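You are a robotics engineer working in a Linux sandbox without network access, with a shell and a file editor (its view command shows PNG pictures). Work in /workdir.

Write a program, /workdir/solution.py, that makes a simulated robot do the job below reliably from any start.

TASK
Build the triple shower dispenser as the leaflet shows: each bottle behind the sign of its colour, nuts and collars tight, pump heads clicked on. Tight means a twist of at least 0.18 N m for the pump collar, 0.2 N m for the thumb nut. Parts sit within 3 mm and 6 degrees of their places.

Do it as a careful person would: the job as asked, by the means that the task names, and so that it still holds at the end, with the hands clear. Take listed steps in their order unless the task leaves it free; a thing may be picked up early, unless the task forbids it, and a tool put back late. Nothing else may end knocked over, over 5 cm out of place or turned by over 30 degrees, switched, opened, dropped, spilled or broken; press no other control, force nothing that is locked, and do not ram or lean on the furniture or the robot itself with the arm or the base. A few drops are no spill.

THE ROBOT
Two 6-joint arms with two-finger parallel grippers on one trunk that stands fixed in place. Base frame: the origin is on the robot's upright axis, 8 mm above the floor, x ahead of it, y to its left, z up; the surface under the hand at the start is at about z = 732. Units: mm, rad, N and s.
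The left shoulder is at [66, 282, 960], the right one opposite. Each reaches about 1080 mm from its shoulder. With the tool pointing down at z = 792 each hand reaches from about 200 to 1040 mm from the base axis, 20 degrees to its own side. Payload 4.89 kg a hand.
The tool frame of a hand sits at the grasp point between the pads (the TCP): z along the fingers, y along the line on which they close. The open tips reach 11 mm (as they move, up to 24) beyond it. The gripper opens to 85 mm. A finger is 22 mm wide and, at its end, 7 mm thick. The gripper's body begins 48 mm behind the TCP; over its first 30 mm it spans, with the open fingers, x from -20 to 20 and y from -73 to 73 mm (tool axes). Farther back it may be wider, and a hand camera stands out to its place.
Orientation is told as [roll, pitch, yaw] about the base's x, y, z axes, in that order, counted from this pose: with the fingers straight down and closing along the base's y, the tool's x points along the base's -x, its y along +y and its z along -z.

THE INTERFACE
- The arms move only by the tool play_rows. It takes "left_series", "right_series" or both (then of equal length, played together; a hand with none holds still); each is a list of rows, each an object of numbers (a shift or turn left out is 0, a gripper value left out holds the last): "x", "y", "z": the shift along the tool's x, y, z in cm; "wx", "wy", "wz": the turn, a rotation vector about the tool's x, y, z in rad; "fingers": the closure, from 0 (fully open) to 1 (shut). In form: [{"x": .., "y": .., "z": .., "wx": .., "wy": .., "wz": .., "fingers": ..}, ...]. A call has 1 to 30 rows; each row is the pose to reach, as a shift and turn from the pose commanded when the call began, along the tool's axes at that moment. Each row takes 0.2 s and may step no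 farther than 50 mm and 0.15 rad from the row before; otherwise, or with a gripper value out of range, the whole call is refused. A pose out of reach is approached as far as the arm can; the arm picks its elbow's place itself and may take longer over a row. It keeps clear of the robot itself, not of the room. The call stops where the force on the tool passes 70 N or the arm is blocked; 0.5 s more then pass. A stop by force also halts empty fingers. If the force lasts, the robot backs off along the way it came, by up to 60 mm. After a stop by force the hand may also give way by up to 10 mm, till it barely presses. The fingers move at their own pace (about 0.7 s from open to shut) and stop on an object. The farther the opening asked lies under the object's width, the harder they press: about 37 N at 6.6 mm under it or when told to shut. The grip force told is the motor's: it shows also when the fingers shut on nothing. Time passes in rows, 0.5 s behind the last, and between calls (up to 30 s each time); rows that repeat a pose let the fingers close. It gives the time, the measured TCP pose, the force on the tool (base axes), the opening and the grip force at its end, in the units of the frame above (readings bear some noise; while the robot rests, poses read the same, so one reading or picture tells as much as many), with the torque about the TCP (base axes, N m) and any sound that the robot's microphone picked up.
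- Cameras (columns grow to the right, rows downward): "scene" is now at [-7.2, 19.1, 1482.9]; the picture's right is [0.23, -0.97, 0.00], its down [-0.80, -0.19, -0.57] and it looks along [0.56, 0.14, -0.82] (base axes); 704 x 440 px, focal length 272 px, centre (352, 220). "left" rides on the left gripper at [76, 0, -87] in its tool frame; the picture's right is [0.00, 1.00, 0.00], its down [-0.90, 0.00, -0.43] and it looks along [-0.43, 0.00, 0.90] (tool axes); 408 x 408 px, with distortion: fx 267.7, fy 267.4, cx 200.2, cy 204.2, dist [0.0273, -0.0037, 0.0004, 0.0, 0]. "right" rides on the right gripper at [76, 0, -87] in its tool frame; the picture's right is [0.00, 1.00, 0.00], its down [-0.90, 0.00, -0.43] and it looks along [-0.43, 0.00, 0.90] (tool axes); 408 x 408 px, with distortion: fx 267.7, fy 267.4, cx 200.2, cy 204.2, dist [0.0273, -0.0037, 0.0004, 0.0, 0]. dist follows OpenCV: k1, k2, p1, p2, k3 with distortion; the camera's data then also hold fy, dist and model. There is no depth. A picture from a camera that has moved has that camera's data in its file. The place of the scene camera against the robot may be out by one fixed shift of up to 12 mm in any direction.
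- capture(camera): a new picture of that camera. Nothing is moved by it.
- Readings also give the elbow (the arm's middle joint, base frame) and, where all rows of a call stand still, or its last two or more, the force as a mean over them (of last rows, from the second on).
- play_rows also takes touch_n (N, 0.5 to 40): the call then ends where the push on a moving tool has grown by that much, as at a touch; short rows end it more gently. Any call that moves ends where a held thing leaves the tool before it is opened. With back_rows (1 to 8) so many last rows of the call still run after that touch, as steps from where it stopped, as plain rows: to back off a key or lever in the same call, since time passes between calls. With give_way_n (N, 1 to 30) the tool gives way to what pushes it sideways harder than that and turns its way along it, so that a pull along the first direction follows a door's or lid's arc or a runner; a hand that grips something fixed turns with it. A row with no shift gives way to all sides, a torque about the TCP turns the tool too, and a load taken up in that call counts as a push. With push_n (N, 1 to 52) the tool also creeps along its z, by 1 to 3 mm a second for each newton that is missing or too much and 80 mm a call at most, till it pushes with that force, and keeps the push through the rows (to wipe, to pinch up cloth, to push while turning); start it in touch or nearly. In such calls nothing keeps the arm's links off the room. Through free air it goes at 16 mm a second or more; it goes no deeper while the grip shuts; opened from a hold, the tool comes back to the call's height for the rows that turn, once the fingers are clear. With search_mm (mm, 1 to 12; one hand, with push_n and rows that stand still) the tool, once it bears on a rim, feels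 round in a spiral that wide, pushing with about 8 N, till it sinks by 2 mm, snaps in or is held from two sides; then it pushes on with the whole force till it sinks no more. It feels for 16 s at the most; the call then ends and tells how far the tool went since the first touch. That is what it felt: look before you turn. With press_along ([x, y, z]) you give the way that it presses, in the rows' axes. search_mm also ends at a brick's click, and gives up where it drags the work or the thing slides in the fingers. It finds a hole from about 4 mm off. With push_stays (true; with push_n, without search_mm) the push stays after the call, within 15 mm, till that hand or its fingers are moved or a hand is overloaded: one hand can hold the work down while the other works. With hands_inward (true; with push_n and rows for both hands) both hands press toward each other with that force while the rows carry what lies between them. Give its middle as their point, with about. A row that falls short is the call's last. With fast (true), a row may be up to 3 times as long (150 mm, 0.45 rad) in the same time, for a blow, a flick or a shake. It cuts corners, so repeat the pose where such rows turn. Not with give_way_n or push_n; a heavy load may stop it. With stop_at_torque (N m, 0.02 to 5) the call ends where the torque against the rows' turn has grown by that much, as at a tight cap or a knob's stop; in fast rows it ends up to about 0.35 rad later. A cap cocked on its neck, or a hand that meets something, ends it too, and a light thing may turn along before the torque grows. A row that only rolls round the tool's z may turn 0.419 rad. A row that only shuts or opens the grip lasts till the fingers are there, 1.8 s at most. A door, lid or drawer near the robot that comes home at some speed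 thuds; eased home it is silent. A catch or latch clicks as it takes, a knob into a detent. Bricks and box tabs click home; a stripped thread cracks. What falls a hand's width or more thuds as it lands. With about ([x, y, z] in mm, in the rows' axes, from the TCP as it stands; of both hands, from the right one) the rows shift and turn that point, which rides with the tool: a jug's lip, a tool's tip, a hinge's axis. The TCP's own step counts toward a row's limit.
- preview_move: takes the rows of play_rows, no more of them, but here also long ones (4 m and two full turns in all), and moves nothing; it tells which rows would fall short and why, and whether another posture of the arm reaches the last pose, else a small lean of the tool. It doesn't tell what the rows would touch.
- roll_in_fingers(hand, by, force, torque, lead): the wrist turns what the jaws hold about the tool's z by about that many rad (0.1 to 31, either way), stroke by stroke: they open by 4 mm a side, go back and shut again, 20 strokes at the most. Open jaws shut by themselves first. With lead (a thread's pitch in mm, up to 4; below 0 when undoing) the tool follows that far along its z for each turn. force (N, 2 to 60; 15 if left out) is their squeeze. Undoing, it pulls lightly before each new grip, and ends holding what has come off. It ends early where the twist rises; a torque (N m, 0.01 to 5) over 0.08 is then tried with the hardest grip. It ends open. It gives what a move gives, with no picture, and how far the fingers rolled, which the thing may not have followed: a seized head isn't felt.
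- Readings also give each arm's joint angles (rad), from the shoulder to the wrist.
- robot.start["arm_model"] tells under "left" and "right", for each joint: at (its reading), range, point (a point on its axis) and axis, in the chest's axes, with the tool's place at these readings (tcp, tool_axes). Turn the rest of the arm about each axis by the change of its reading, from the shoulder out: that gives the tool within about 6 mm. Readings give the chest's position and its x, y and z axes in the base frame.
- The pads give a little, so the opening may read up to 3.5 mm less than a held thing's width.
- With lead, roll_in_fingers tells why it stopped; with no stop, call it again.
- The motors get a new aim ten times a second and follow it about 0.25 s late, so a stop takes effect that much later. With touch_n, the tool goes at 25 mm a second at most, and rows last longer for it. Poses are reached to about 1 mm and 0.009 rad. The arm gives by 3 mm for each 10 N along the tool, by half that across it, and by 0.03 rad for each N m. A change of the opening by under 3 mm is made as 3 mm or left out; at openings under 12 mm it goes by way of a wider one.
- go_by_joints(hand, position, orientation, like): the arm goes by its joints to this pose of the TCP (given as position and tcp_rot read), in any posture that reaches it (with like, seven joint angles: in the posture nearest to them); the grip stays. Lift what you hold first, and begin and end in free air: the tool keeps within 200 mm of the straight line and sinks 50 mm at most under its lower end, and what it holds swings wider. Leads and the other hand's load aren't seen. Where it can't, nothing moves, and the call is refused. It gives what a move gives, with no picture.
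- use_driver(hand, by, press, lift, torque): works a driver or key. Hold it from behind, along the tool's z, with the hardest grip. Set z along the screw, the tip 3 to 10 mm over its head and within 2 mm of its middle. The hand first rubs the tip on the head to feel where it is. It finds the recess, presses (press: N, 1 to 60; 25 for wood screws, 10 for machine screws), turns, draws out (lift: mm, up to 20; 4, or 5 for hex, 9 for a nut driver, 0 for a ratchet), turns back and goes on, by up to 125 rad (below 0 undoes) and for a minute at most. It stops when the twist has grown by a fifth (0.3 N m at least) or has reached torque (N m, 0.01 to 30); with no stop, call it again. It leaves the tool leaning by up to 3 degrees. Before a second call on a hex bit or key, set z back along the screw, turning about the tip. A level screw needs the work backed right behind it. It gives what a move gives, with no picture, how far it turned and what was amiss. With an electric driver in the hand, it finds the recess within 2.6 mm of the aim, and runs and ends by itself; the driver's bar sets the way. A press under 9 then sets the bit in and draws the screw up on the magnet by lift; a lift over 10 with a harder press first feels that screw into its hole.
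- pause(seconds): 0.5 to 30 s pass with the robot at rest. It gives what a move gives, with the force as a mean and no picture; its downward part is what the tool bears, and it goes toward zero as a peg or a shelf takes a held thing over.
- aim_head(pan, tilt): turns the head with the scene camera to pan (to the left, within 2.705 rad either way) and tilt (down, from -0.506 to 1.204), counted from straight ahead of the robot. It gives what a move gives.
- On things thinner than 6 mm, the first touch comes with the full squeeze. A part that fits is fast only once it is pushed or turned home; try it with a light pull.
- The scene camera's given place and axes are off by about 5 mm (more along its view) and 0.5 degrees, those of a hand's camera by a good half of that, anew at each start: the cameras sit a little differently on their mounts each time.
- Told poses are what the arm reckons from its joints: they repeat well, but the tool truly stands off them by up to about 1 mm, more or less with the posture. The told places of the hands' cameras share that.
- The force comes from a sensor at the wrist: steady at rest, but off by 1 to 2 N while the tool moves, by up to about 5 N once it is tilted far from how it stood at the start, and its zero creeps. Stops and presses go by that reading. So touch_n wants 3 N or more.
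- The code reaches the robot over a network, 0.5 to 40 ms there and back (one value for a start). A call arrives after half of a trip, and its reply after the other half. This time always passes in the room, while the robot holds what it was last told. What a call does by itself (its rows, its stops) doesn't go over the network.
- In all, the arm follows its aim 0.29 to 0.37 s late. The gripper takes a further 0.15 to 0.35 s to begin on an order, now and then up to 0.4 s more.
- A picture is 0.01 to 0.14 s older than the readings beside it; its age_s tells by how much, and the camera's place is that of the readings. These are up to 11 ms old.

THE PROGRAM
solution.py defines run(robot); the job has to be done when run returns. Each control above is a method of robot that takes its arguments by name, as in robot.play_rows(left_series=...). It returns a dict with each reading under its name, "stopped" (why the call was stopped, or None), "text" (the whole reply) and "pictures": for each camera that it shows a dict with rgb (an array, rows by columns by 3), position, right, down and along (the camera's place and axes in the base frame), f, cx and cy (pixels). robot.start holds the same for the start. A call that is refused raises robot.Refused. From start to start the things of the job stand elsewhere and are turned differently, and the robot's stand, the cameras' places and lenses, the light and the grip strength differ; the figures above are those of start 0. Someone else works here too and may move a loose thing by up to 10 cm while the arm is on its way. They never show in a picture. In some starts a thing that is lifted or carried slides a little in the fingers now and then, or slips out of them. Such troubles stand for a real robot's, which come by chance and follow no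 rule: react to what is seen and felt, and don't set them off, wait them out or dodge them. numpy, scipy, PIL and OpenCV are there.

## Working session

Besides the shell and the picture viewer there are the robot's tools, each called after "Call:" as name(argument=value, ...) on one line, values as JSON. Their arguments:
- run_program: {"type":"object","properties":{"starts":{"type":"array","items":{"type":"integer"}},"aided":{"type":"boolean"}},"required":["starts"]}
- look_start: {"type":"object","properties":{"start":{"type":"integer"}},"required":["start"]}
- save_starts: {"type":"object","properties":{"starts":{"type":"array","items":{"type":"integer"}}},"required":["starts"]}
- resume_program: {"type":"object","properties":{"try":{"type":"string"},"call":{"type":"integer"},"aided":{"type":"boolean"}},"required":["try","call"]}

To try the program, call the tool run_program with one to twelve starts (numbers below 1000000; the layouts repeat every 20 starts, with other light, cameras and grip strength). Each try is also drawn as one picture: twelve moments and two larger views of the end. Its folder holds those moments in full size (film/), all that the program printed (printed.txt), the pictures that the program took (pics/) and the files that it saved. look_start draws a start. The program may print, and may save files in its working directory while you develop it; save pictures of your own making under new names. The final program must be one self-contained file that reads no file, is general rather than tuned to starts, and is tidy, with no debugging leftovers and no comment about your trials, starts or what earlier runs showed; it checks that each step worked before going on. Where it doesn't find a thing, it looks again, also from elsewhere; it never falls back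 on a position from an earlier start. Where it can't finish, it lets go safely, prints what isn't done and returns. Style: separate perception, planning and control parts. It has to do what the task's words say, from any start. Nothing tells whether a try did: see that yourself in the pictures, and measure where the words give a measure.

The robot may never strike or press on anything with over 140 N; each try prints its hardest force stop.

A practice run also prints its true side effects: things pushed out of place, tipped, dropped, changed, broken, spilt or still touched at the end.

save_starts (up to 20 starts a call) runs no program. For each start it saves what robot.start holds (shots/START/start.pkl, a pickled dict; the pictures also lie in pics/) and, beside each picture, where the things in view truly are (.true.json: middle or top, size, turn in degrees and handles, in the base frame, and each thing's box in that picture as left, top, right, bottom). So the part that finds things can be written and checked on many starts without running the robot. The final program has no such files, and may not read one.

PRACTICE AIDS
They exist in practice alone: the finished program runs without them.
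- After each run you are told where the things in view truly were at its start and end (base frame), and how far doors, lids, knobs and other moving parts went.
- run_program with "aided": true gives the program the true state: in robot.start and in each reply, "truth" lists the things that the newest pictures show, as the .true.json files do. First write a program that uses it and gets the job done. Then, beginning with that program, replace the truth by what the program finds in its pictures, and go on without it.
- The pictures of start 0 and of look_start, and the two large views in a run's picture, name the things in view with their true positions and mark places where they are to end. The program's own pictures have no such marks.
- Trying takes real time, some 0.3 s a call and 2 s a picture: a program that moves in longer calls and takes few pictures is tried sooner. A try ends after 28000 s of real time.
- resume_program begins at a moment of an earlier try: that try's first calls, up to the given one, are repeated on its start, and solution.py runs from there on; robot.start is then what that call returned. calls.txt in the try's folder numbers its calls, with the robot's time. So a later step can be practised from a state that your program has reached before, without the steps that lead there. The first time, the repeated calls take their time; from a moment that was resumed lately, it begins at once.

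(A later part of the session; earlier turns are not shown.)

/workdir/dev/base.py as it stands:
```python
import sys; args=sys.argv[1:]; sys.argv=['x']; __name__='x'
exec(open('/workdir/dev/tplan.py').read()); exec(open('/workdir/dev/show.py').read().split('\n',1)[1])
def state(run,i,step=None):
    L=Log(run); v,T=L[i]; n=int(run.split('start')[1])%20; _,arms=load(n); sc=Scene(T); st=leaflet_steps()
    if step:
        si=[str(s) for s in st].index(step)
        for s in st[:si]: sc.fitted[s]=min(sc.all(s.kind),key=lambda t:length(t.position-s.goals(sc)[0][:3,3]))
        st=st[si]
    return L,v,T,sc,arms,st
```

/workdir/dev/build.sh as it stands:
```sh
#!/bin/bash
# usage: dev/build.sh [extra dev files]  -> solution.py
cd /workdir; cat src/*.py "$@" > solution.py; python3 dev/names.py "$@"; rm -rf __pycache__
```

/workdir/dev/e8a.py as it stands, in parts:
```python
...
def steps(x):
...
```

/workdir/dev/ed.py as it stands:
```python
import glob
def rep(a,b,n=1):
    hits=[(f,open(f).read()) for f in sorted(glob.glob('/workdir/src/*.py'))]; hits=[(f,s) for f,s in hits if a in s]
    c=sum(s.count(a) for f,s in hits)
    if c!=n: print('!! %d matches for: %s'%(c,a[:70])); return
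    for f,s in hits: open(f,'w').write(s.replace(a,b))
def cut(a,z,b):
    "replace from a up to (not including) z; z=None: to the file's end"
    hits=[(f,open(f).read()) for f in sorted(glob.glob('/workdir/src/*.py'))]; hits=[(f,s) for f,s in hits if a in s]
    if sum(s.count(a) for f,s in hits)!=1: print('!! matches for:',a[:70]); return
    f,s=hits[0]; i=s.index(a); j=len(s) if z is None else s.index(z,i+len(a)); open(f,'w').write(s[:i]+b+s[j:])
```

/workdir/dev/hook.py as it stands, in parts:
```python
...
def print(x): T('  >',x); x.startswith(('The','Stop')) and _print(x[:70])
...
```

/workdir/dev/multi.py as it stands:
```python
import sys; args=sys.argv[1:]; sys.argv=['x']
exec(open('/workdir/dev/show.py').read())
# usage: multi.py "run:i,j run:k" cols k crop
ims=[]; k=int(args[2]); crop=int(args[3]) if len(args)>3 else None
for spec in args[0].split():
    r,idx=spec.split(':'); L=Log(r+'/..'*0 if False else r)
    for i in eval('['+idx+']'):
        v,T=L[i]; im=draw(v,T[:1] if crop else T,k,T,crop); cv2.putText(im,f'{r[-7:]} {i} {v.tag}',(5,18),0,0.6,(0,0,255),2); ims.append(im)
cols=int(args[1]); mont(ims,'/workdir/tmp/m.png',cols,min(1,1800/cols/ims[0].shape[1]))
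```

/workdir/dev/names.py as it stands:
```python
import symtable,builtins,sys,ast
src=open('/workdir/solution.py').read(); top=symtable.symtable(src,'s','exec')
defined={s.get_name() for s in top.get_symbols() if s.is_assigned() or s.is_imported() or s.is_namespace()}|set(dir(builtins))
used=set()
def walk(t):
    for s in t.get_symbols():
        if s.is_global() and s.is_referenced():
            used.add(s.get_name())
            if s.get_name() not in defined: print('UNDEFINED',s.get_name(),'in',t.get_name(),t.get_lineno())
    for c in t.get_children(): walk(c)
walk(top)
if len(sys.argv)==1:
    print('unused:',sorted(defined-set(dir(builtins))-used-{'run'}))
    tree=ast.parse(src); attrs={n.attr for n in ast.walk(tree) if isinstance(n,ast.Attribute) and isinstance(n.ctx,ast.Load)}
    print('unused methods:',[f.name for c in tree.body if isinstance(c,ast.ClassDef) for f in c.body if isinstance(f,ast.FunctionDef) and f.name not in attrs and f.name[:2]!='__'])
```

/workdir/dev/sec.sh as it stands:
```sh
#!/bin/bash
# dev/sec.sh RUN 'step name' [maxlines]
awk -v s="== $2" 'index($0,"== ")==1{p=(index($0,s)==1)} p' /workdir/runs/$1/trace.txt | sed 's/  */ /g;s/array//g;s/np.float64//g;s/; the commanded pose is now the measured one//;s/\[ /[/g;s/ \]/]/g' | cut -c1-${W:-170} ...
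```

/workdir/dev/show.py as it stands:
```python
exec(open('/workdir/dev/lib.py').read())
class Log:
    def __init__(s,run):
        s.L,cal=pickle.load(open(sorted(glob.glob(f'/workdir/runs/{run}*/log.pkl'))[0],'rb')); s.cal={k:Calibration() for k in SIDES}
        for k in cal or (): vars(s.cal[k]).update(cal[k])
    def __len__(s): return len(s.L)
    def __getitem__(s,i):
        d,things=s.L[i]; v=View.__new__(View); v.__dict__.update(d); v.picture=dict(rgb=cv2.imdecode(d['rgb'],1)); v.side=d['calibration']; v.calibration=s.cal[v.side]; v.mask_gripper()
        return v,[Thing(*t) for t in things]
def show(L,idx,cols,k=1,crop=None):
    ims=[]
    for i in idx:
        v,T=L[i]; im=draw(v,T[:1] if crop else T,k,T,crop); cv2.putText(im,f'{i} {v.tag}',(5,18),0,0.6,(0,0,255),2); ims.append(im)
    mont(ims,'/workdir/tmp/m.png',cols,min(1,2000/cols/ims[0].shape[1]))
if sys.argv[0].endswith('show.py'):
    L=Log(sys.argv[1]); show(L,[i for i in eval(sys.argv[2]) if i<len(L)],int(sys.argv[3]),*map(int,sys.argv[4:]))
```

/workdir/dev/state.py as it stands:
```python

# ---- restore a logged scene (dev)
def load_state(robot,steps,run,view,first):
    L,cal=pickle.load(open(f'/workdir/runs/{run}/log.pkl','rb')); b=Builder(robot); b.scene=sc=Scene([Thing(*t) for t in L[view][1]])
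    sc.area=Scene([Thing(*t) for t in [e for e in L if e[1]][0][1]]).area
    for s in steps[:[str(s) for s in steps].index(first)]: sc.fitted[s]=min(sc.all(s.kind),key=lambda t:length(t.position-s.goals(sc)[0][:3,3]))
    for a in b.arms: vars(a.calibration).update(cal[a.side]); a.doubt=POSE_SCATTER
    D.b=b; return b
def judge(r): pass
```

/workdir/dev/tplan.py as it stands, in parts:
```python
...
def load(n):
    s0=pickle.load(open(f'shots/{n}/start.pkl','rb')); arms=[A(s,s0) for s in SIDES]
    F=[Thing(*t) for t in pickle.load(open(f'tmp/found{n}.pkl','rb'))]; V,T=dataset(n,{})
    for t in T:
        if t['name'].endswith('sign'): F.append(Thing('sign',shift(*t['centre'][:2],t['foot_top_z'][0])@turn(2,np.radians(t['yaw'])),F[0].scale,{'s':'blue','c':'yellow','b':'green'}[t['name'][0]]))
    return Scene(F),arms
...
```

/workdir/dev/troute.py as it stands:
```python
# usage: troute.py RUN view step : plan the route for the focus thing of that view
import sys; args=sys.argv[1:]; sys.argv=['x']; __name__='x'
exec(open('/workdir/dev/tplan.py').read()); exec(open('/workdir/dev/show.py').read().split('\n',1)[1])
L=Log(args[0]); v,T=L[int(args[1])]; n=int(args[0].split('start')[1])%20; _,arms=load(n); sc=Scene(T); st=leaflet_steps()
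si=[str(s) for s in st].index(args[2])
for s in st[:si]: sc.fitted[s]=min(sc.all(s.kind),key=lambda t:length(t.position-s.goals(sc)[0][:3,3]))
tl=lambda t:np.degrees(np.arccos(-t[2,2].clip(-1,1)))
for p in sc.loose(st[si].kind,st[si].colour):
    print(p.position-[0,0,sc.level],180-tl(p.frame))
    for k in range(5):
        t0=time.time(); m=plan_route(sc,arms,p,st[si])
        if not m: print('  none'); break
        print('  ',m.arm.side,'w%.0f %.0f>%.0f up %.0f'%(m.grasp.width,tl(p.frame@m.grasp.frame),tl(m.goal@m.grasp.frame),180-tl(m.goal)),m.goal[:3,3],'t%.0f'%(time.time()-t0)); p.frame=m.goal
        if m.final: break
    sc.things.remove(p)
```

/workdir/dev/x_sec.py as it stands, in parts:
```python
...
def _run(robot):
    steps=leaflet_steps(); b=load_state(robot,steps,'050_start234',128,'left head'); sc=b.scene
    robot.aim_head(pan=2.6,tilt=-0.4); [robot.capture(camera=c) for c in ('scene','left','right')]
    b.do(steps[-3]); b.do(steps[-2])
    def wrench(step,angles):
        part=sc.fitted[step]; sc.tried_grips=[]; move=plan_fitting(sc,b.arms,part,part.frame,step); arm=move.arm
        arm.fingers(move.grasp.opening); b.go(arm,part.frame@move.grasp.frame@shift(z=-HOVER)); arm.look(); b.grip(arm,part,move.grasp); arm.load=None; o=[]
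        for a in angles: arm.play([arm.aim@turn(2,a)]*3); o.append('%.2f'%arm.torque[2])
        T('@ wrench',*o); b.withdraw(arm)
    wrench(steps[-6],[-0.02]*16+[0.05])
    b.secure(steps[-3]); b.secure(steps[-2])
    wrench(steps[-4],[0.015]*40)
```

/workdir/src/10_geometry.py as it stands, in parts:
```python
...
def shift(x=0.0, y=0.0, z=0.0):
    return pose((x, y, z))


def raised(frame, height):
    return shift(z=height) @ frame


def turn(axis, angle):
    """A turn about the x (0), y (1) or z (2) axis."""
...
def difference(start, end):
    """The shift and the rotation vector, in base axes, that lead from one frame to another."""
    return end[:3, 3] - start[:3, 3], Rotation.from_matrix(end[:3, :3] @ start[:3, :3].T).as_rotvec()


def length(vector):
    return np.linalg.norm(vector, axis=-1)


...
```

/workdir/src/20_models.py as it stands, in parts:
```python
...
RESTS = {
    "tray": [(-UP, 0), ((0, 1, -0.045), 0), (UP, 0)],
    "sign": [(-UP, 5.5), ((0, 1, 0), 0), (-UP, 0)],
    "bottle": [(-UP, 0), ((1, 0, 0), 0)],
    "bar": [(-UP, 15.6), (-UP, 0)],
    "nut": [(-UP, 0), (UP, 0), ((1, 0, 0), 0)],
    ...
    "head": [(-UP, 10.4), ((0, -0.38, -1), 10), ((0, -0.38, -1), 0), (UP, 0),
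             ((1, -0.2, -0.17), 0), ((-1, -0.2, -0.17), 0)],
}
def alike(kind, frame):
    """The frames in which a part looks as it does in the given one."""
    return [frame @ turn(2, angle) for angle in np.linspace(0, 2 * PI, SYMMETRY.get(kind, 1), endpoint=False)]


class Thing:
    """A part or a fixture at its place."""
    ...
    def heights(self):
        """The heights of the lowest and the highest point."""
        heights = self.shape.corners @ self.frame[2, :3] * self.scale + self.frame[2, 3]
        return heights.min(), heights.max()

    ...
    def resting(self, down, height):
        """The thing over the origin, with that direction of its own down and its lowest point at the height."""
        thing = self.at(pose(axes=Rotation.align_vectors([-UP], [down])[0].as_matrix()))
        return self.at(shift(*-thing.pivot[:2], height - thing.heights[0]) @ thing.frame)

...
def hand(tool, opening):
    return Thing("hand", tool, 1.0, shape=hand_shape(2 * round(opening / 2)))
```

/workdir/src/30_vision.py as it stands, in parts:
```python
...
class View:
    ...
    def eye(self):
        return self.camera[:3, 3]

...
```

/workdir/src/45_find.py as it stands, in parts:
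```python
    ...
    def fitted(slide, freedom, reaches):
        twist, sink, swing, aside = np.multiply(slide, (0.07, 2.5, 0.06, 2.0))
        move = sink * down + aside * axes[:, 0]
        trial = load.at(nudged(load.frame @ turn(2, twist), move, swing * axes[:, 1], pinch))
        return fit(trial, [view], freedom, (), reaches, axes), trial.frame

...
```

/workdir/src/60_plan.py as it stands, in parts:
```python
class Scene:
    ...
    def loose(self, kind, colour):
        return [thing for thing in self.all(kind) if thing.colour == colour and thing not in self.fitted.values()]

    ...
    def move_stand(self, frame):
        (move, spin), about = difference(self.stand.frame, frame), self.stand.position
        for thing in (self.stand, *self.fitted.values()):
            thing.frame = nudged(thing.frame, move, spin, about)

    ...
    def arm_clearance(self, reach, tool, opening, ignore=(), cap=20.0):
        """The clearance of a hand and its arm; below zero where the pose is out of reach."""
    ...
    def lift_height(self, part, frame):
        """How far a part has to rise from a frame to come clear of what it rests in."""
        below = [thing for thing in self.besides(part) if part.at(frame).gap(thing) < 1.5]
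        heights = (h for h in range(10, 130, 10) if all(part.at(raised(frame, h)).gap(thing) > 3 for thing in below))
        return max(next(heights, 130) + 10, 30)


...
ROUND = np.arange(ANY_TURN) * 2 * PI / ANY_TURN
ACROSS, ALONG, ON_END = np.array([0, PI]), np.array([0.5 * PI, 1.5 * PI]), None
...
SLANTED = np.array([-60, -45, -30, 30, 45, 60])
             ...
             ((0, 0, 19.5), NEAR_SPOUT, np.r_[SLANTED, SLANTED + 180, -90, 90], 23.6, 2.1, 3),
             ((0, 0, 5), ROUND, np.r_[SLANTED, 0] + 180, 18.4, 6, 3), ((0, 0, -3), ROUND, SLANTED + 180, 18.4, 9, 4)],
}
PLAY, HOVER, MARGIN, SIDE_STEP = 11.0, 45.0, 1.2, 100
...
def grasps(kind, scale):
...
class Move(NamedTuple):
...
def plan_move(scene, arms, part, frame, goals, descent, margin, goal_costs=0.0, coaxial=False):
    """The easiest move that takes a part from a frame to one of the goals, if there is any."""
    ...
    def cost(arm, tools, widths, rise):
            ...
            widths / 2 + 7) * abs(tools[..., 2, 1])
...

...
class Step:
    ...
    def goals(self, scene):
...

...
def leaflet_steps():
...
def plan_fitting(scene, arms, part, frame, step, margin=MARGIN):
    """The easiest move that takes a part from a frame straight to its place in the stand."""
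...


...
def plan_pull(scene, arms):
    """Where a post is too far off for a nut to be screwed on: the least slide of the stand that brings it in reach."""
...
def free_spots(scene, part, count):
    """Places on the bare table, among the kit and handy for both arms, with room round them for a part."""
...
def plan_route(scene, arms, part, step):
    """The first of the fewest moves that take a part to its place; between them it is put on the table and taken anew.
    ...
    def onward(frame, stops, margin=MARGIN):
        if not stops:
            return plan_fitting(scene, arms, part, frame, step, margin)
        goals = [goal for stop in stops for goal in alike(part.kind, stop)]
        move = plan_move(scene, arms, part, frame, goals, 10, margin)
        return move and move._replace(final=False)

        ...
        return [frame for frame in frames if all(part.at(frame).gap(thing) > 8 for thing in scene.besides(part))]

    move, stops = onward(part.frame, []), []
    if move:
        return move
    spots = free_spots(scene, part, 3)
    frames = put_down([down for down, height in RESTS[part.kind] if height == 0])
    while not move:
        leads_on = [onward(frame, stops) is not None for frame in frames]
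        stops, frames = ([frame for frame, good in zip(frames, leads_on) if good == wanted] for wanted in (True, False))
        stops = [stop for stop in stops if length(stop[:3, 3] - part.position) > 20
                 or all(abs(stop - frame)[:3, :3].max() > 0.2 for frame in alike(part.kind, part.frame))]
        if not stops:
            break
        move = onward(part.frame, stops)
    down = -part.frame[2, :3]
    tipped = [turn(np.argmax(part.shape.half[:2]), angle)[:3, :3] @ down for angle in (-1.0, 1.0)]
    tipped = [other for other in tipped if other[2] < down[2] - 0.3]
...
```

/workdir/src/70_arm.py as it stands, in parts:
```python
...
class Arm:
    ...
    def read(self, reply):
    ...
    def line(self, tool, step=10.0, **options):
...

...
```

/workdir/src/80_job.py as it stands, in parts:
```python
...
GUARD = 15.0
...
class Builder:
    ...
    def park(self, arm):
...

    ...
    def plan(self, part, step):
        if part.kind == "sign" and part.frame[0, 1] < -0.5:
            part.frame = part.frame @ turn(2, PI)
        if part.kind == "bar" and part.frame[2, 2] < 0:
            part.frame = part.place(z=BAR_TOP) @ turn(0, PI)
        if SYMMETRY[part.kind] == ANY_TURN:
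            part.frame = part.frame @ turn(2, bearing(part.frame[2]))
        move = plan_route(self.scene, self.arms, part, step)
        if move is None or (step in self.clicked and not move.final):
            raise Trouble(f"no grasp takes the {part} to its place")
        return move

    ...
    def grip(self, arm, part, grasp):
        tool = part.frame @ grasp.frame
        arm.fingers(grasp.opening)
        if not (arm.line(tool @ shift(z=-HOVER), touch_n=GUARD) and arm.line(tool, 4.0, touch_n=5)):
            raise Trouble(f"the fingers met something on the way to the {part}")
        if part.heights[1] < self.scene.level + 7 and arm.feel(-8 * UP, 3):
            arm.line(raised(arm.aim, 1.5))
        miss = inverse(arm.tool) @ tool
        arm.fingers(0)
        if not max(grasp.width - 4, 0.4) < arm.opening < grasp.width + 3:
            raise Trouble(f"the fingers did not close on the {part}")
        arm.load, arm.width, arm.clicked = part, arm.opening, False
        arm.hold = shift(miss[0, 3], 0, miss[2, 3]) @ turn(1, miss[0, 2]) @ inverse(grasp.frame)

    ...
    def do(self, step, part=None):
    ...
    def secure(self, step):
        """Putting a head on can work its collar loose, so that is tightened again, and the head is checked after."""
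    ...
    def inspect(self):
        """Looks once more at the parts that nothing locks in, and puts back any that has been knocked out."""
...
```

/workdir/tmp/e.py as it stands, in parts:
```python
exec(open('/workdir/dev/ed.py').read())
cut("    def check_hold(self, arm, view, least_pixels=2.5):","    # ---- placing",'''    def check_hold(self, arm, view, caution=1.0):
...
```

```bash
cd /workdir && W=130 dev/sec.sh 050_start234 'right head' 200 | grep 'pick\|sight\|lower' | sed -n '9,22p'; cat > /tmp/t2.py <<'EOF'
exec(open('/workdir/dev/base.py').read())
for i in (175,181,195,201,207,213):
  L,v,T,sc,arms,st=state('050_start234',i,'right head'); p=T[0]; o=[]
  for dz in (0,1,2,3):
    o.append(plan_fitting(sc,arms,p,raised(p.frame,dz),st) is not None)
  print(p.position,p.frame[2,:3],p.heights[0]-sc.level,o)
EOF
python3 /tmp/t2.py; cat src/40_search.py | sed -n '/^def settle/,/^def search/p'; python3 dev/multi.py "050_start234:175,176,181,182" 4 3 70
```

```text
 pick left at [591.7 169.8 8.7] up 81 cost 3.0 tilt 90 lift 30 RELAY
 sight [-0.1 0.1 0.2] [4.7 -1.3 0.8] like 0.77 0.81
 lower [0.4 0.3 -0.5] [0.2 -0.1 0.2] [-1.9 -0.7 -0.4]
 pick left at [579. 158.9 8.5] up 81 cost 3.0 tilt 90 lift 30 RELAY
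 sight [0.3 0.1 0.7] [2.1 -4.2 1.2] like 0.80 0.80
 lower [-0.1 0.2 -0.1] [-0.1 0.1 -0.3] [-1.3 -1.5 -1.3]
 pick left at [563. 158.6 8.5] up 85 cost 4.25 tilt 90 lift 30 RELAY
 sight [-0.3 0.1 0.4] [0. 0. 0.1] like 0.77 0.78
 lower [0.4 -0.4 -0.8] [-0.1 -0.2 0.2] [1.7 -1.8 -1.7]
 pick left at [561.7 199.9 8.7] up 81 cost 3.0 tilt 90 lift 30 RELAY
 sight [-0.1 0.2 -0.1] [-2.5 1.8 -0.3] like 0.80 0.80
 lower [0.4 -0. -0.1] [-0. -0. -0.1] [2.1 -1.9 -0.7]
 pick left at [682.1 140.6 8.7] up 81 cost 3.0 tilt 90 lift 30 RELAY
 sight [-0. 0.2 -0.6] [-2.8 -0.1 -0.6] like 0.79 0.81
[591.71 169.77 741.16] [-0.97  0.19  0.16] -2.087385058707582 [False, True, True, True]
[579.04 158.87 740.92] [-0.97  0.19  0.16] -2.3247645583862777 [False, True, True, True]
[563.04 158.6  740.89] [-0.99  0.14  0.09] -1.6784332190113673 [False, False, False, False]
[561.66 199.91 741.18] [-0.97  0.19  0.16] -2.0669932076843907 [False, True, True, True]
[682.11 140.62 741.1 ] [-0.97  0.19  0.16] -2.1449214230633515 [False, True, True, True]
[669.3  129.42 740.97] [-0.97  0.19  0.16] -2.270750851240905 [False, True, True, True]
```

View /workdir/tmp/m.png

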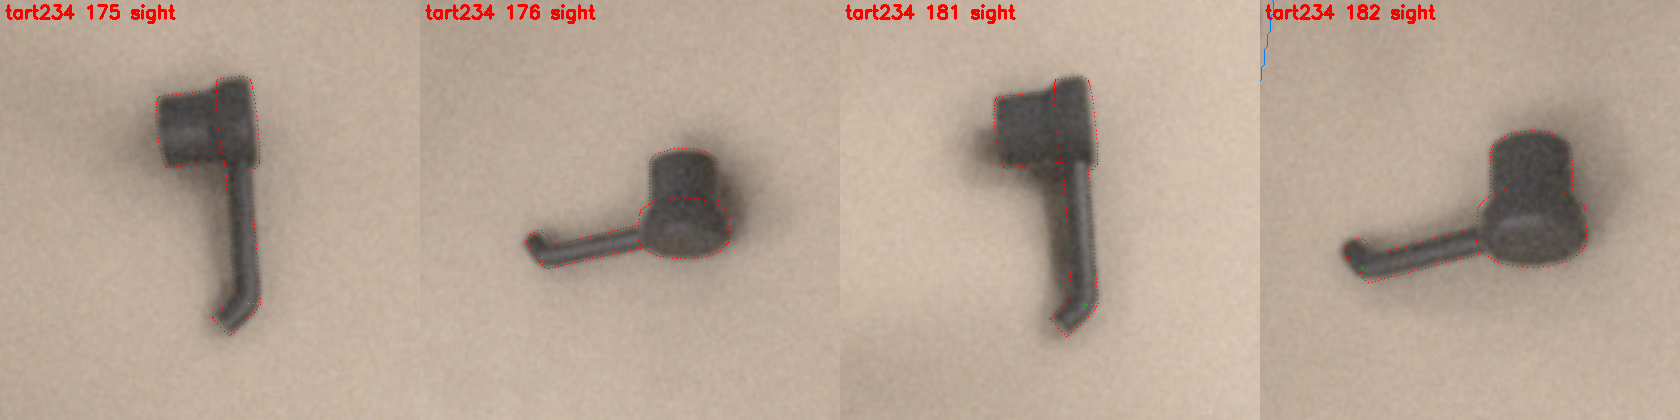

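```bash
cd /workdir && python3 - <<'EOF'
exec(open('/workdir/dev/ed.py').read())
rep('((1, -0.2, -0.17), 0), ((-1, -0.2, -0.17), 0)','((1, -0.165, -0.17), 0), ((-1, -0.165, -0.17), 0)')
rep('''        goals = [goal for stop in stops for goal in alike(part.kind, stop)]
        move = plan_move(scene, arms, part, frame, goals, 10, margin)
''','''        goals = np.array([goal for stop in stops for goal in alike(part.kind, stop)])
        move = plan_move(scene, arms, part, frame, goals, 10, margin, goal_costs=6 * (1 - goals[:, 2, 2]))
''')
rep('''        leads_on = [onward(frame, stops) is not None for frame in frames]
''','''        leads_on = [onward(raised(frame, -0.5), stops) is not None for frame in frames]
''')
rep('''        move = plan_route(self.scene, self.arms, part, step)
''','''        part.frame = raised(part.frame, max(self.scene.level - part.heights[0], 0))
        move = plan_route(self.scene, self.arms, part, step)
''')
rep('''        if not (arm.line(tool @ shift(z=-HOVER), touch_n=GUARD) and arm.line(tool, 4.0, touch_n=5)):
''','''        if arm.line(tool @ shift(z=-HOVER), touch_n=GUARD):
            arm.line(tool, 4.0, touch_n=5)
        if arm.stopped and length(difference(arm.tool, tool)[0]) > 2:
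''')
EOF
dev/build.sh; cat dev/tdrop.py; cat dev/tplan.py | head -40
```

```text
unused: []
unused methods: []
import sys; args=sys.argv[1:]; sys.argv=['x']
exec(open('/workdir/dev/tplan.py').read())
def drop(sc,p,xy,rng):
    com={'insert':(0,0,92),'head':(0,-3,15),'bottle':(0,0,48)}.get(p.kind,p.shape.middle); r=p.shape.radius*1.5+5
    near=[t for t in sc.besides(p) if t.distance_to(np.array([(*xy,sc.level+h) for h in (5,50,100)]),r+1)<r]
    def height(R,z):
        t=p.at(pose(axes=R)); t.frame=shift(*(np.r_[xy,0]-t.to_base(com)))@t.frame; lo=sc.level-t.heights[0]
        hit=lambda z:z<lo or any(t.at(raised(t.frame,z)).gap(o,3)<0 for o in near)
        if hit(z): return 1e9,None
        for s in (3,1,.3):
            while not hit(z-s): z-=s
        return z,raised(t.frame,z)
    R=Rotation.random(random_state=rng).as_matrix(); z,f=height(R,sc.level+280)
    if f is None: return None
    for k in range(260):
        R2=Rotation.from_rotvec(np.r_[rng.normal(size=2)*(.3 if k<120 else .1 if k<200 else .03),0]).as_matrix()@R; z2,f2=height(R2,z-.05)
        if z2<z: R,z,f=R2,z2,f2
    return f
tl=lambda t:np.degrees(np.arccos(-t[2,2].clip(-1,1))); res={}; BAD=[]
for n in eval(args[0]):
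  sc,arms=load(n)
  r=plan_pull(sc,arms)
  if r: sc.move_stand(r.goal)
  for si,st in enumerate(leaflet_steps()):
    p=sc.loose(st.kind,st.colour)[0]; rng=np.random.default_rng(100*n+si+int(os.environ.get('SEED',0)))
    if st.kind in args[1].split(','):
        a,b=p.pivot[:2],st.goals(sc)[0][:2,3]; xy=a+(b-a)*max(0,rng.uniform(-.3,.8))+rng.normal(size=2)*(20 if st.kind in('sign','bar','tray') else 45)
        fn=f'/workdir/tmp/drop_{n}_{si}_{os.environ.get("SEED",0)}.pkl'
        if not os.path.exists(fn): pickle.dump(drop(sc,p,xy,rng),open(fn,'wb'))
        f=pickle.load(open(fn,'rb'))
        if f is not None and p.at(f).heights[0]<sc.level+25:
            p.frame=f; t0=time.time(); o='up%.0f h%.0f on %s:'%(np.degrees(np.arccos(f[2,2].clip(-1,1))),p.heights[0]-sc.level,[t.kind for t in sc.besides(p) if p.gap(t)<8])
            if p.kind=='bar' and f[2,2]<0: p.frame=p.place(z=BAR_TOP)@turn(0,PI)
            if SYMMETRY[p.kind]==ANY_TURN: p.frame=p.frame@turn(2,bearing(p.frame[2]))
            for k in range(5):
                m=plan_route(sc,arms,p,st)
                if not m: k=9; break
                o+=' w%.0f %.0f>%.0f |'%(m.grasp.width,tl(p.frame@m.grasp.frame),tl(m.goal@m.grasp.frame)); p.frame=m.goal
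                if m.final: break
                if plausibility(p,[],sc.level)<1:
                    d=min([d for d,h in RESTS[p.kind] if h==0],key=lambda d:min(g[2,:3]@unit(np.array(d)) for g in alike(p.kind,p.frame))); p.frame=shift(*p.pivot[:2])@turn(2,rng.uniform(0,7))@p.resting(d,sc.level).frame
            res.setdefault(st.kind,[]).append(k+1)
            if k>3: print(n,si,st.kind,o,'t%.0f'%(time.time()-t0),flush=True)
    p.frame=st.goals(sc)[0]; sc.fitted[st]=p
print({k:dict(zip(*[x.tolist() for x in np.unique(v,return_counts=True)])) for k,v in res.items()})
exec(open('/workdir/dev/lib.py').read())
class A:
    def __init__(s,side,s0): s.side=side; s.reach=Reach(s0['arm_model'][side],np.array(s0['chest position']))
def load(n):
    s0=pickle.load(open(f'shots/{n}/start.pkl','rb')); arms=[A(s,s0) for s in SIDES]
    F=[Thing(*t) for t in pickle.load(open(f'tmp/found{n}.pkl','rb'))]; V,T=dataset(n,{})
    for t in T:
        if t['name'].endswith('sign'): F.append(Thing('sign',shift(*t['centre'][:2],t['foot_top_z'][0])@turn(2,np.radians(t['yaw'])),F[0].scale,{'s':'blue','c':'yellow','b':'green'}[t['name'][0]]))
    return Scene(F),arms
if __name__=='__main__':
  for n in map(int,sys.argv[1:]):
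    sc,arms=load(n); t0=time.time(); o=''
    if 'plan_pull' in globals():
        r=plan_pull(sc,arms)
        if r: o+='stand %s %s %.0f '%(r.arm.side[0],difference(sc.stand.frame,r.goal)[0][:2].round(),np.degrees(difference(sc.stand.frame,r.goal)[1][2])); sc.move_stand(r.goal)
    for st in leaflet_steps():
        p=sc.loose(st.kind,st.colour)[0]; m=plan_fitting(sc,arms,p,p.frame,st); o+=' '+st.kind[0]
        if not m:
            m=plan_route(sc,arms,p,st); o+='~'
            if m: p.frame=m.goal; m=plan_fitting(sc,arms,p,p.frame,st)
        if m:
            a=raised(p.frame@m.grasp.frame,m.lift); ok=plan_path(sc,m.arm.reach,a,raised(m.goal@m.grasp.frame,m.descent+15),m.grasp.width,(setattr(p,'frame',raised(p.frame,m.lift)),p)[1])
            tl=np.degrees(np.arccos(-m.grasp.frame[2,2].clip(-1,1))); o+=m.arm.side[0].upper()+('%.0f'%tl if tl>1 else '')+('c%g'%m.grasp.cost if m.grasp.cost else '')+('' if ok else '!path')
        else: o+='XX'
        p.frame=m.goal if m else st.goals(sc)[0]; sc.fitted[st]=p
    print(n,o,'t%.0f'%(time.time()-t0),flush=True)
```

```bash
cd /workdir && python3 - <<'EOF'
exec(open('/workdir/dev/ed.py').read())
rep('''        if arm.line(tool @ shift(z=-HOVER), touch_n=GUARD):
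            arm.line(tool, 4.0, touch_n=5)
        if arm.stopped and length(difference(arm.tool, tool)[0]) > 2:
''','''        reached = arm.line(tool @ shift(z=-HOVER), touch_n=GUARD) and arm.line(tool, 4.0, touch_n=5)
        if not reached and length(difference(arm.tool, tool)[0]) > 2:
''')
EOF
dev/build.sh; cat > dev/thead.py <<'EOF'
# routes of a head from each rest, at the last step of each layout
import sys; args=sys.argv[1:]; sys.argv=['x']; __name__='x'
exec(open('/workdir/dev/tplan.py').read())
tl=lambda t:np.degrees(np.arccos(-t[2,2].clip(-1,1)))
for n in eval(args[0]):
  sc,arms=load(n); r=plan_pull(sc,arms); rng=np.random.default_rng(n)
  if r: sc.move_stand(r.goal)
  for si,st in enumerate(leaflet_steps()):
    p=sc.loose(st.kind,st.colour)[0]
    if si==17+n%2:
      o=''; t0=time.time()
      for d,h in RESTS['head'][3:]:
        p.frame=shift(*free_spots(sc,p,3)[rng.integers(3)])@turn(2,rng.uniform(0,7))@p.resting(d,sc.level).frame; o+=' || %.0f:'%(180-tl(p.frame))
        for k in range(5):
            m=plan_route(sc,arms,p,st)
            if not m: o+=' NONE'; break
            o+=' %s%.0f>up%.0f'%(m.arm.side[0],tl(m.grasp.frame),180-tl(m.goal)); p.frame=m.goal
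            if m.final: break
      print(n,o,'t%.0f'%(time.time()-t0),flush=True)
    p.frame=st.goals(sc)[0]; sc.fitted[st]=p
EOF
python3 dev/troute.py 050_start234 181 'right head'; (timeout 500 python3 dev/thead.py 'range(0,10)' > tmp/a.txt &  timeout 500 python3 dev/thead.py 'range(10,20)' > tmp/b.txt; wait); cat tmp/a.txt tmp/b.txt
```

```text
unused: []
unused methods: []
[579.04 158.87   8.47] 80.53589120236082
   left w23 28>51 up 21 [586.45 133.55 740.61] t24
   left w23 21>0 up 0 [ 597.78 -137.71  880.09] t0
0  || 180: l150>up123 l120>up65 l45>up0 || 80: l60>up21 l0>up0 || 80: NONE t137
1  || 180: l120>up80 l60>up21 l0>up0 || 80: l60>up21 l0>up0 || 80: NONE t165
2  || 180: l150>up123 l120>up65 l60>up21 l0>up0 || 80: r90>up25 l0>up0 || 80: r60>up0 t108
10  || 180: l150>up123 l120>up65 l30>up0 || 80: l60>up21 l0>up0 || 80: NONE t147
11  || 180: l180>up180 l120>up80 r60>up0 || 80: l60>up0 || 80: r60>up0 t70
12  || 180: l120>up80 l60>up0 || 80: l60>up0 || 80: r60>up0 t20
13  || 180: l180>up180 l120>up80 r60>up0 || 80: l90>up80 l60>up0 || 80: l120>up80 r60>up0 t96
14  || 180: l180>up180 l120>up80 r60>up0 || 80: l60>up21 l15>up0 || 80: NONE t152
```

```bash
cd /workdir && cat > /tmp/t3.py <<'EOF'
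import sys; sys.argv=['x']; __name__='x'
exec(open('/workdir/dev/tplan.py').read())
tl=lambda t:np.degrees(np.arccos(-t[2,2].clip(-1,1)))
for s in (0.92,1.0,1.07):
  p=Thing('head',np.eye(4),s)
  for d,h in RESTS['head'][4:]:
    f=p.resting(d,0).frame; o=[]
    for g in grasps('head',s):
        t=f@g.frame
        if t[2,2]<-0.3:
            lo=hand(t,g.opening).heights[0]; lo2=hand(t,g.width).heights[0]
            if min(lo,lo2)>-1 and g.sound: o.append('w%.0f T%.0f/%.0f c%.1f lo%.1f'%(g.width,tl(g.frame),tl(t),g.cost,min(lo,lo2)))
    print(s,d,'%.1f'%f[2,3],len(o),o)
EOF
python3 /tmp/t3.py | cut -c1-1300
```

```text
0.92 (1, -0.165, -0.17) 8.5 10 ['w22 T60/29 c3.6 lo-0.8', 'w22 T60/29 c4.2 lo0.3', 'w22 T90/24 c3.0 lo-0.3', 'w22 T90/24 c3.6 lo0.8', 'w22 T90/24 c4.2 lo2.0', 'w22 T60/29 c3.6 lo-0.8', 'w22 T60/29 c4.2 lo0.3', 'w22 T90/24 c3.0 lo-0.3', 'w22 T90/24 c3.6 lo0.8', 'w22 T90/24 c4.2 lo2.0']
0.92 (-1, -0.165, -0.17) 8.5 10 ['w22 T60/29 c3.6 lo-0.8', 'w22 T60/29 c4.2 lo0.3', 'w22 T90/24 c3.0 lo-0.3', 'w22 T90/24 c3.6 lo0.8', 'w22 T90/24 c4.2 lo2.0', 'w22 T60/29 c3.6 lo-0.8', 'w22 T60/29 c4.2 lo0.3', 'w22 T90/24 c3.0 lo-0.3', 'w22 T90/24 c3.6 lo0.8', 'w22 T90/24 c4.2 lo2.0']
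1.0 (1, -0.165, -0.17) 9.3 16 ['w24 T60/29 c4.2 lo-0.5', 'w24 T60/29 c4.2 lo-0.5', 'w24 T60/29 c3.6 lo-0.1', 'w24 T60/29 c4.2 lo1.1', 'w24 T90/24 c3.0 lo0.4', 'w24 T90/24 c3.6 lo1.5', 'w24 T90/24 c4.2 lo2.7', 'w24 T60/29 c3.6 lo-0.1', 'w24 T60/29 c4.2 lo1.1', 'w24 T90/24 c3.0 lo0.4', 'w24 T90/24 c3.6 lo1.5', 'w24 T90/24 c4.2 lo2.7', 'w18 T120/41 c5.5 lo-0.7', 'w18 T120/40 c5.5 lo0.7', 'w18 T120/41 c5.5 lo-0.7', 'w18 T120/40 c5.5 lo0.7']
1.0 (-1, -0.165, -0.17) 9.3 16 ['w24 T60/29 c4.2 lo-0.5', 'w24 T60/29 c4.2 lo-0.5', 'w24 T60/29 c3.6 lo-0.1', 'w24 T60/29 c4.2 lo1.1', 'w24 T90/24 c3.0 lo0.4', 'w24 T90/24 c3.6 lo1.5', 'w24 T90/24 c4.2 lo2.7', 'w24 T60/29 c3.6 lo-0.1', 'w24 T60/29 c4.2 lo1.1', 'w24 T90/24 c3.0 lo0.4', 'w24 T90/24 c3.6 lo1.5', 'w24 T90/24 c4.2 lo2.7', 'w18 T120/41 c5.5 lo-0.7', 'w18 T120/40 c5.5 lo0.7', 'w18 T120/41 c5.5 lo-0.7', 'w18 T120/40 c5.5 lo0.7']
1.07 (1, -0.165, -0.17) 9.9 25 ['w25 T60/29 c3.6 lo-1.0', 'w25 T60/29 c4.2 lo0.2', 'w25 T60/29 c3.6 lo-1.0', 'w25 T60/29 c4.2 lo0.2', 'w25 T60/29 c3.0 lo-0.5', 'w25 T60/29 c3.6 lo0.5', 'w25 T60/29 c4.2 lo1.7', 'w25 T45/40 c4.2 lo-0.9', 'w25 T90/24 c3.0 lo1.1', 'w25 T90/24 c3.6 lo2.2', 'w25 T90/24 c4.2 lo3.3', 'w25 T45/40 c4.2 lo-0.9', 'w25 T60/29 c3.0 lo-0.5', 'w25 T60/29 c3.6 lo0.5', 'w25 T60/29 c4.2 lo1.7', 'w25 T90/24 c3.0 lo1.1', 'w25 T90/24 c3.6 lo2.2', 'w25 T90/24 c4.2 lo3.3', 'w20 T120/41 c5.5 lo0.0', 'w20 T120/40 c4.2 lo-0.5', 'w20 T120/40 c5.5 lo1.4', 'w20 T135/55 c5.5 lo-0.5', 'w20 T120/41 c5.5 lo0.0', 'w20 T120/40 c4.2 lo-0.5', 'w20 T120/40 c5.5 lo1.4']
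1.07 (-1, -0.165, -0.17) 9.9 25 ['w25 T60/29 c3.6 lo-1.0', 'w25 T60/29 c4.2 lo0.2', 'w25 T60/29 c3.6 lo-1.0', 'w25 T60/29 c4.2 lo0.2', 'w25 T45/40 c4.2 lo-0.9', 'w25 T60/29 c3.0 lo-0.5', 'w25 T60/29 c3.6 lo0.5', 'w25 T60/29 c4.2 lo1.7', 'w25 T90/24 c3.0 lo1.1', 'w25 T90/24 c3.6 lo2.2', 'w25 T90/24 c4.2 lo3.3', 'w25 T60/29 c3.0 lo-0.5', 'w25 T60/29 c3.6 lo0.5', 'w25 T60/29 c4.2 lo1.7', 'w25 T45/40 c4.2 lo-0.9', 'w25 T90/24 c3.0 lo1.1', 'w25 T90/24 c3.6 lo2.2', 'w25 T90/24 c4.2 lo3.3', 'w20 T120/41 c5.5 lo0.0', 'w20 T120/40 c4.2 lo-0.5', 'w20 T120/40 c5.5 lo1.4', 'w20 T135/55 c5.5 lo-0.5', 'w20 T120/41 c5.5 lo0.0', 'w20 T120/40 c4.2 lo-0.5', 'w20 T120/40 c5.5 lo1.4']
```

```bash
cd /workdir && cat > /tmp/t3.py <<'EOF'
import sys; sys.argv=['x']; __name__='x'
exec(open('/workdir/dev/tplan.py').read())
tl=lambda t:np.degrees(np.arccos(-t[2,2].clip(-1,1)))
for n in (0,14):
  sc,arms=load(n); rng=np.random.default_rng(n)
  for si,st in enumerate(leaflet_steps()):
    p=sc.loose(st.kind,st.colour)[0]
    if si==17+n%2:
      for d,h in RESTS['head'][3:]:
        p.frame=shift(*free_spots(sc,p,3)[rng.integers(3)])@turn(2,rng.uniform(0,7))@p.resting(d,sc.level).frame
      print(n,p.scale,p.position,p.heights[0]-sc.level,sc.lift_height(p,p.frame))
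      for g in grasps('head',p.scale):
        t=p.frame@g.frame
        if t[2,2]<-0.3 and hand(t,g.opening).heights[0]>sc.level-1 and g.sound: print('  T%.0f c%.1f'%(tl(g.frame),g.cost),[(round(float(a.reach.cost(t)),1),round(float(sc.arm_clearance(a.reach,t,g.opening,[p])),1)) for a in arms])
    p.frame=st.goals(sc)[0]; sc.fitted[st]=p
EOF
python3 /tmp/t3.py | cut -c1-300; sed -n '/^class Shape/,/def hides/p' src/10_geometry.py
```

```text
0 0.9596503708372205 [468.76 -16.91 741.23] 0.0 30
  T60 c4.2 [(2.7, 0.0), (2.8, 0.0)]
  T60 c4.2 [(3.6, 0.0), (2.9, 0.0)]
  T60 c3.6 [(2.7, 0.5), (2.8, 0.5)]
  T60 c4.2 [(2.7, 1.0), (2.8, 1.0)]
  T90 c3.0 [(2.6, 1.0), (2.6, 1.0)]
  T90 c3.6 [(2.6, 2.1), (2.6, 2.1)]
  T90 c4.2 [(2.6, 3.3), (2.6, 3.3)]
  T60 c3.6 [(3.6, 0.5), (2.9, 0.5)]
  T60 c4.2 [(3.6, 1.0), (2.9, 1.0)]
  T90 c3.0 [(inf, -100.0), (2.8, 1.0)]
  T90 c3.6 [(inf, -100.0), (2.8, 2.1)]
  T90 c4.2 [(inf, -100.0), (2.8, 3.3)]
  T120 c5.5 [(2.0, -13.0), (2.0, -13.0)]
  T120 c5.5 [(inf, -100.0), (2.2, -13.0)]
14 0.9883118589790635 [469.52 -13.19 740.4 ] 0.0 30
  T60 c4.2 [(2.8, -5.4), (3.0, -5.4)]
  T60 c4.2 [(2.9, -5.4), (2.9, -5.4)]
  T60 c3.6 [(2.8, -6.6), (3.0, -6.6)]
  T60 c4.2 [(2.8, -5.3), (3.0, -5.3)]
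  T90 c3.0 [(2.7, -3.1), (2.8, -3.1)]
  T90 c3.6 [(2.7, -3.1), (2.8, -3.1)]
  T90 c4.2 [(2.7, -3.1), (2.8, -3.1)]
  T60 c3.6 [(2.9, -6.6), (2.8, -6.6)]
  T60 c4.2 [(2.9, -5.3), (2.8, -5.3)]
  T90 c3.0 [(2.8, -3.1), (2.7, -3.1)]
  T90 c3.6 [(2.8, -3.1), (2.7, -3.1)]
  T90 c4.2 [(2.8, -3.1), (2.7, -3.1)]
  T120 c5.5 [(2.4, 0.2), (2.5, 0.2)]
  T120 c5.5 [(2.1, -3.2), (2.2, -3.2)]
  T120 c5.5 [(2.6, 0.2), (2.4, 0.2)]
  T120 c5.5 [(2.3, -3.2), (2.1, -3.2)]
class Shape:
    """A union of convex solids, with sample points on every edge that a camera could see.

    Marks are closed lines on level faces, such as the rims of holes, each with the sign of its face's normal.
    Hollows are convex spaces that are cut out of the solids.
    """

    def __init__(self, solids, marks=(), step=2.0, hollows=()):
        self.hollow = Shape(hollows, step=100.0) if hollows else None
        self.corners = np.vstack(solids)
        self.middle = (self.corners.min(0) + self.corners.max(0)) / 2
        self.half = np.ptp(self.corners, axis=0) / 2
        self.radius = length(self.corners - self.middle).max()
        planes, edges = [], []
        for index, corners in enumerate(solids):
            hull = ConvexHull(corners)
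            planes.append(np.unique(hull.equations.round(5), axis=0))
            normals = hull.equations[:, :3]
            for face, corner in itertools.product(range(len(normals)), range(3)):
                other = hull.neighbors[face, corner]
                if other > face and normals[face] @ normals[other] < 0.99999:
                    start, end = corners[np.delete(hull.simplices[face], corner)]
                    edges.append((start, end, normals[face], normals[other], index))
        for line, sign in marks:
            edges += [(start, end, sign * UP, sign * UP, -1) for start, end in zip(line, np.roll(line, 1, 0))]
        self.planes = np.vstack(planes).astype(np.float32)
        self.first_plane = np.cumsum([0] + [len(p) for p in planes[:-1]])
        rows = []
        for start, end, normal_a, normal_b, index in edges:
            size = length(end - start)
            count = max(1, round(size / step))
            rows += [np.r_[start + (end - start) * (i + 0.5) / count, (end - start) / size, normal_a, normal_b,
                           size / count, index] for i in range(count)]
        rows = np.array(rows)
        inside = self.depths(rows[:, :3]) < 0.02
        inside[np.arange(len(rows)), rows[:, 13].astype(int)] = False
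        rows = rows[~inside.any(1) | (rows[:, 13] < 0)]
        self.points, self.tangents, self.normal_a, self.normal_b = np.split(rows[:, :12], 4, axis=1)
        self.sizes, self.owner = rows[:, 12], rows[:, 13].astype(int)
        self.sharp = ((self.normal_a * self.normal_b).sum(1) < 0.45) | (self.owner < 0)
        points = np.vstack([self.corners, self.points] + [corners.mean(0) for corners in solids])
        points = points[self.distances(points) < 0.5]
        self.sparse = points[np.unique((points / 4).round(), axis=0, return_index=True)[1]]

    def depths(self, points):
        """How far each point lies outside each solid (below zero: inside)."""
        return np.maximum.reduceat(points @ self.planes[:, :3].T + self.planes[:, 3], self.first_plane, axis=1)

    def distances(self, points):
        outside = self.depths(points).min(1)
        return np.maximum(outside, -self.hollow.distances(points)) if self.hollow else outside

    def spans(self, eye, points, margin):
        """Where the line from the eye to each point enters and leaves each solid, grown by the margin."""
        at_eye = (self.planes[:, :3] @ eye + self.planes[:, 3] - margin).astype(np.float32)
        slope = (points - eye).astype(np.float32) @ self.planes[:, :3].T
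        slope[slope == 0] = 1e-9
        crossing = -at_eye / slope
        enters = np.maximum.reduceat(np.where(slope < 0, crossing, 0), self.first_plane, axis=1)
        leaves = np.minimum.reduceat(np.where(slope > 0, crossing, 1), self.first_plane, axis=1)
        return enters, leaves

    def hides(self, eye, points, margin=-0.05):
```

```bash
cd /workdir && python3 - <<'EOF'
exec(open('/workdir/dev/ed.py').read())
rep('''((0, 0, -3), ROUND, SLANTED + 180, 18.4, 9, 4)],
''','''((0, 0, -3), ROUND, SLANTED + 180, 18.4, 9, 4),
             ((0, 0, 11.8), ON_END, range(0, 360, 15), 23.5, 3, 6), ((0, -28, 18.4), ON_END, (-90, 90), 6.2, 2.5, 7)],
''')
EOF
dev/build.sh; sed -i 's/RESTS\[.head.\]\[3:\]:/RESTS["head"][3:]:\n       if 1:/; s/^        for k in range(5):/        for k in range(5*(len(args)<2 or d[0]<0)):/' dev/thead.py;  (timeout 560 python3 dev/thead.py '[0,1,3,4,5,6,7,8,9]' x > tmp/a.txt &  timeout 560 python3 dev/thead.py '[10,14,15,16,17,18,19]' x > tmp/b.txt; wait); cat tmp/a.txt tmp/b.txt
```

```text
unused: []
unused methods: []
0  || 180: || 80: || 80: l90>up80 l60>up0 t47
1  || 180: || 80: || 80: r90>up80 r60>up21 l0>up0 t83
3  || 180: || 80: || 80: l90>up25 l0>up0 t48
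4  || 180: || 80: || 80: r60>up0 t0
5  || 180: || 80: || 80: l60>up21 l15>up0 t27
6  || 180: || 80: || 80: l90>up80 r60>up0 t20
7  || 180: || 80: || 80: l60>up0 t0
8  || 180: || 80: || 80: l60>up0 t0
9  || 180: || 80: || 80: l60>up0 t0
10  || 180: || 80: || 80: l90>up80 l60>up0 t49
14  || 180: || 80: || 80: l90>up80 r60>up0 t27
15  || 180: || 80: || 80: r60>up0 t0
16  || 180: || 80: || 80: l60>up0 t0
17  || 180: || 80: || 80: r60>up21 l15>up0 t22
18  || 180: || 80: || 80: l60>up0 t0
19  || 180: || 80: || 80: l60>up21 l0>up0 t26
```

```bash
cd /workdir && python3 - <<'EOF'
s=open('dev/x_sec.py').read()
i=s.index("    b.do(steps[-3]); b.do(steps[-2])")
s=s[:i]+'''    for st in steps[-3:]: b.do(st)
    for st in steps[-3:]: b.secure(st)
    b.inspect(); [b.park(a) for a in b.arms]
'''
open('dev/x_sec.py','w').write(s)
EOF
dev/build.sh dev/hook.py dev/state.py dev/x_sec.py
```

```text
(no output)
```

Call:
resume_program(try="050_start234", call=752, aided=true)

```text
start 234: the program ran to its end; ended at 2212 s after 264 calls; force stops 0; side effects: none; picture: runs/059_start234/film.png
truly, at the start (base frame, mm): dispenser stand middle [573.0, -68.0, 793.0], turned -98.0 degrees; drip tray middle [487.0, 374.0, 741.0], turned -20.0 degrees; square bottle middle [555.0, 221.0, 790.0], turned -126.0 degrees; shampoo sign middle [456.0, 149.0, 751.0], turned -92.0 degrees; pump insert middle [560.0, -346.0, 807.0], turned -95.0 degrees; square bottle middle [647.0, 205.0, 790.0], turned -104.0 degrees; conditioner sign middle [461.0, 283.0, 751.0], turned -92.0 degrees; pump insert middle [555.0, -401.0, 807.0], turned -95.0 degrees; square bottle middle [706.0, 107.0, 790.0], turned -108.0 degrees; body wash sign middle [459.0, 216.0, 751.0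], turned -92.0 degrees; pump insert middle [550.0, -455.0, 807.0], turned -95.0 degrees; locking bar middle [378.0, -31.0, 748.0], turned -80.0 degrees; pump collar middle [604.0, -279.0, 740.0], turned -35.0 degrees; pump head middle [394.0, -245.0, 753.0], turned 141.0 degrees; pump collar middle [505.0, -269.0, 740.0], turned 60.0 degrees; pump head middle [389.0, -325.0, 753.0], turned -89.0 degrees
truly, at the end (base frame, mm): dispenser stand middle [573.0, -69.0, 793.0], turned -98.0 degrees; drip tray middle [548.0, -66.0, 751.0], turned -98.0 degrees; square bottle middle [616.0, -9.0, 800.0], turned 172.0 degrees; shampoo sign middle [521.0, 4.0, 755.0], turned -98.0 degrees; pump insert middle [597.0, -139.0, 825.0], turned -72.0 degrees; square bottle middle [607.0, -73.0, 800.0], turned -98.0 degrees; conditioner sign middle [513.0, -60.0, 755.0], turned -98.0 degrees; pump insert middle [606.0, -73.0, 825.0], turned -53.0 degrees; square bottle middle [597.0, -138.0, 800.0], turned -99.0 degrees; pump insert middle [616.0, -8.0, 825.0], turned -52.0 degrees; locking bar middle [607.0, -74.0, 836.0], turned -98.0 degrees; pump collar middle [607.0, -73.0, 855.0], turned 84.0 degrees; pump head middle [596.0, -6.0, 892.0], turned -97.0 degrees; pump collar middle [616.0, -9.0, 855.0], turned -81.0 degrees; pump head middle [577.0, -136.0, 891.0], turned -98.0 degrees; pump collar middle [597.0, -138.0, 855.0], turned -34.0 degrees
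```

```bash
cd /workdir && cat runs/059_*/trace.txt | sed 's/  */ /g' | cut -c1-200 | grep -v '^ push\|^ sight\|^ share\|^ stand\|^ held'
```

```text
== left head view 0 call 2 t 1799 real 3
 pick right at [ 381.9 -261.6 8.6] up 2 cost 0.0 tilt 0 lift 30 
@ t1804 ['sight', 'travel'] [107, 172, None, 182, -99, None, 66, -99, None] 0.01
@ t1836 ['insert', 'travel'] [None, None, -98, None, None, None, None, None, None] 0.01
 lower [ 0.8 0.3 10.7] [ 0.1 -0. 0. ] [ 0. 1. -0.1]
 ~ t1882.1 | heard snap open 23.5 [615.9 -8.3 915.3] [-0.7 0.8 29.7]
@ t1882 ['do', 'press'] [107, 173, -96, 182, -99, None, 66, -99, None] -0.07
 verify 0.83 [0. 0. 0.] [0. 0. 1.6]
== middle head view 9 call 55 t 1900 real 192
 pick right at [ 411.1 -381.2 10.3] up 0 cost 0.0 tilt 0 lift 30 
@ t1938 ['insert', 'travel'] [None, None, None, None, None, -98, None, None, None] 0.01
 lower [0.5 0. 9. ] [ 0. 0.1 -0.1] [0.2 1.3 0.1]
 ~ t1959.7 | heard snap open 23.5 [608.2 -72.8 914. ] [-1.3 -0.7 22.3]
 verify 0.76 [0. 0. 0.] [ 0. 0. -0.8]
== right head view 18 call 105 t 1978 real 316
 pick right at [ 410.1 -324.6 10.3] up 0 cost 0.0 tilt 0 lift 30 
@ t2015 ['insert', 'travel'] [None, None, None, None, None, None, None, None, -98] 0.02
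 lower [-0.3 0.5 9.1] [0.1 0.2 0.2] [-0.1 0.8 0.2]
 ~ t2031.1 | heard snap open 23.5 [ 599.5 -138.4 914.4] [-3.3 0.8 26.9]
 verify 0.80 [0. 0. 0.] [0. 0. 0.5]
== secure left head view 27 call 154 t 2049
@ t2080 ['secure', 'retighten'] [107, 171, -98, 182, -98, None, None, -99, -98] -0.02
@ t2083 ['secure', 'retighten'] [107, 170, -100, 182, -98, None, None, -99, -98] 0.00
@ t2085 ['secure', 'retighten'] [107, 172, -97, 182, -98, None, None, -99, -98] -0.03
 retighten True -2 -2 -2 0 1 0 17 39 -3
 verify 0.79 [0. 0. 0.] [0. 0. 1.2]
== secure middle head view 30 call 189 t 2102
@ t2132 ['secure', 'retighten'] [107, 172, -97, 182, -100, None, None, -99, -98] 0.03
@ t2136 ['secure', 'retighten'] [107, 172, -97, 182, -98, None, None, -99, -98] 0.00
 retighten True 1 0 6 3 3 14 31 0
 verify 0.83 [0. 0. 0.] [ 0. 0. -0.9]
== secure right head view 33 call 223 t 2152
@ t2174 ['secure', 'retighten'] [107, 172, -97, 182, -98, None, None, -101, -100] 0.04
@ t2176 ['secure', 'retighten'] [107, 172, -97, 182, -98, None, None, -99, -98] 0.00
 retighten True 2 2 3 4 21 39 0
 verify 0.84 [0. 0. 0.] [ 0. 0. -0.1]
== inspect tray 0.82 [-0.4 -0.2 0.2] [ 0. 0. -0.]
== inspect blue sign 0.89 [-0. -0.2 -0.1] [ 0. 0. -0.1]
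== inspect yellow sign 0.92 [-0.5 -0.1 1.1] [0. 0. 0.1]
== inspect green sign 0.88 [ 0.2 -0.3 0.1] [0. 0. 0.1]
END t 2212 real 639 calls 262
```

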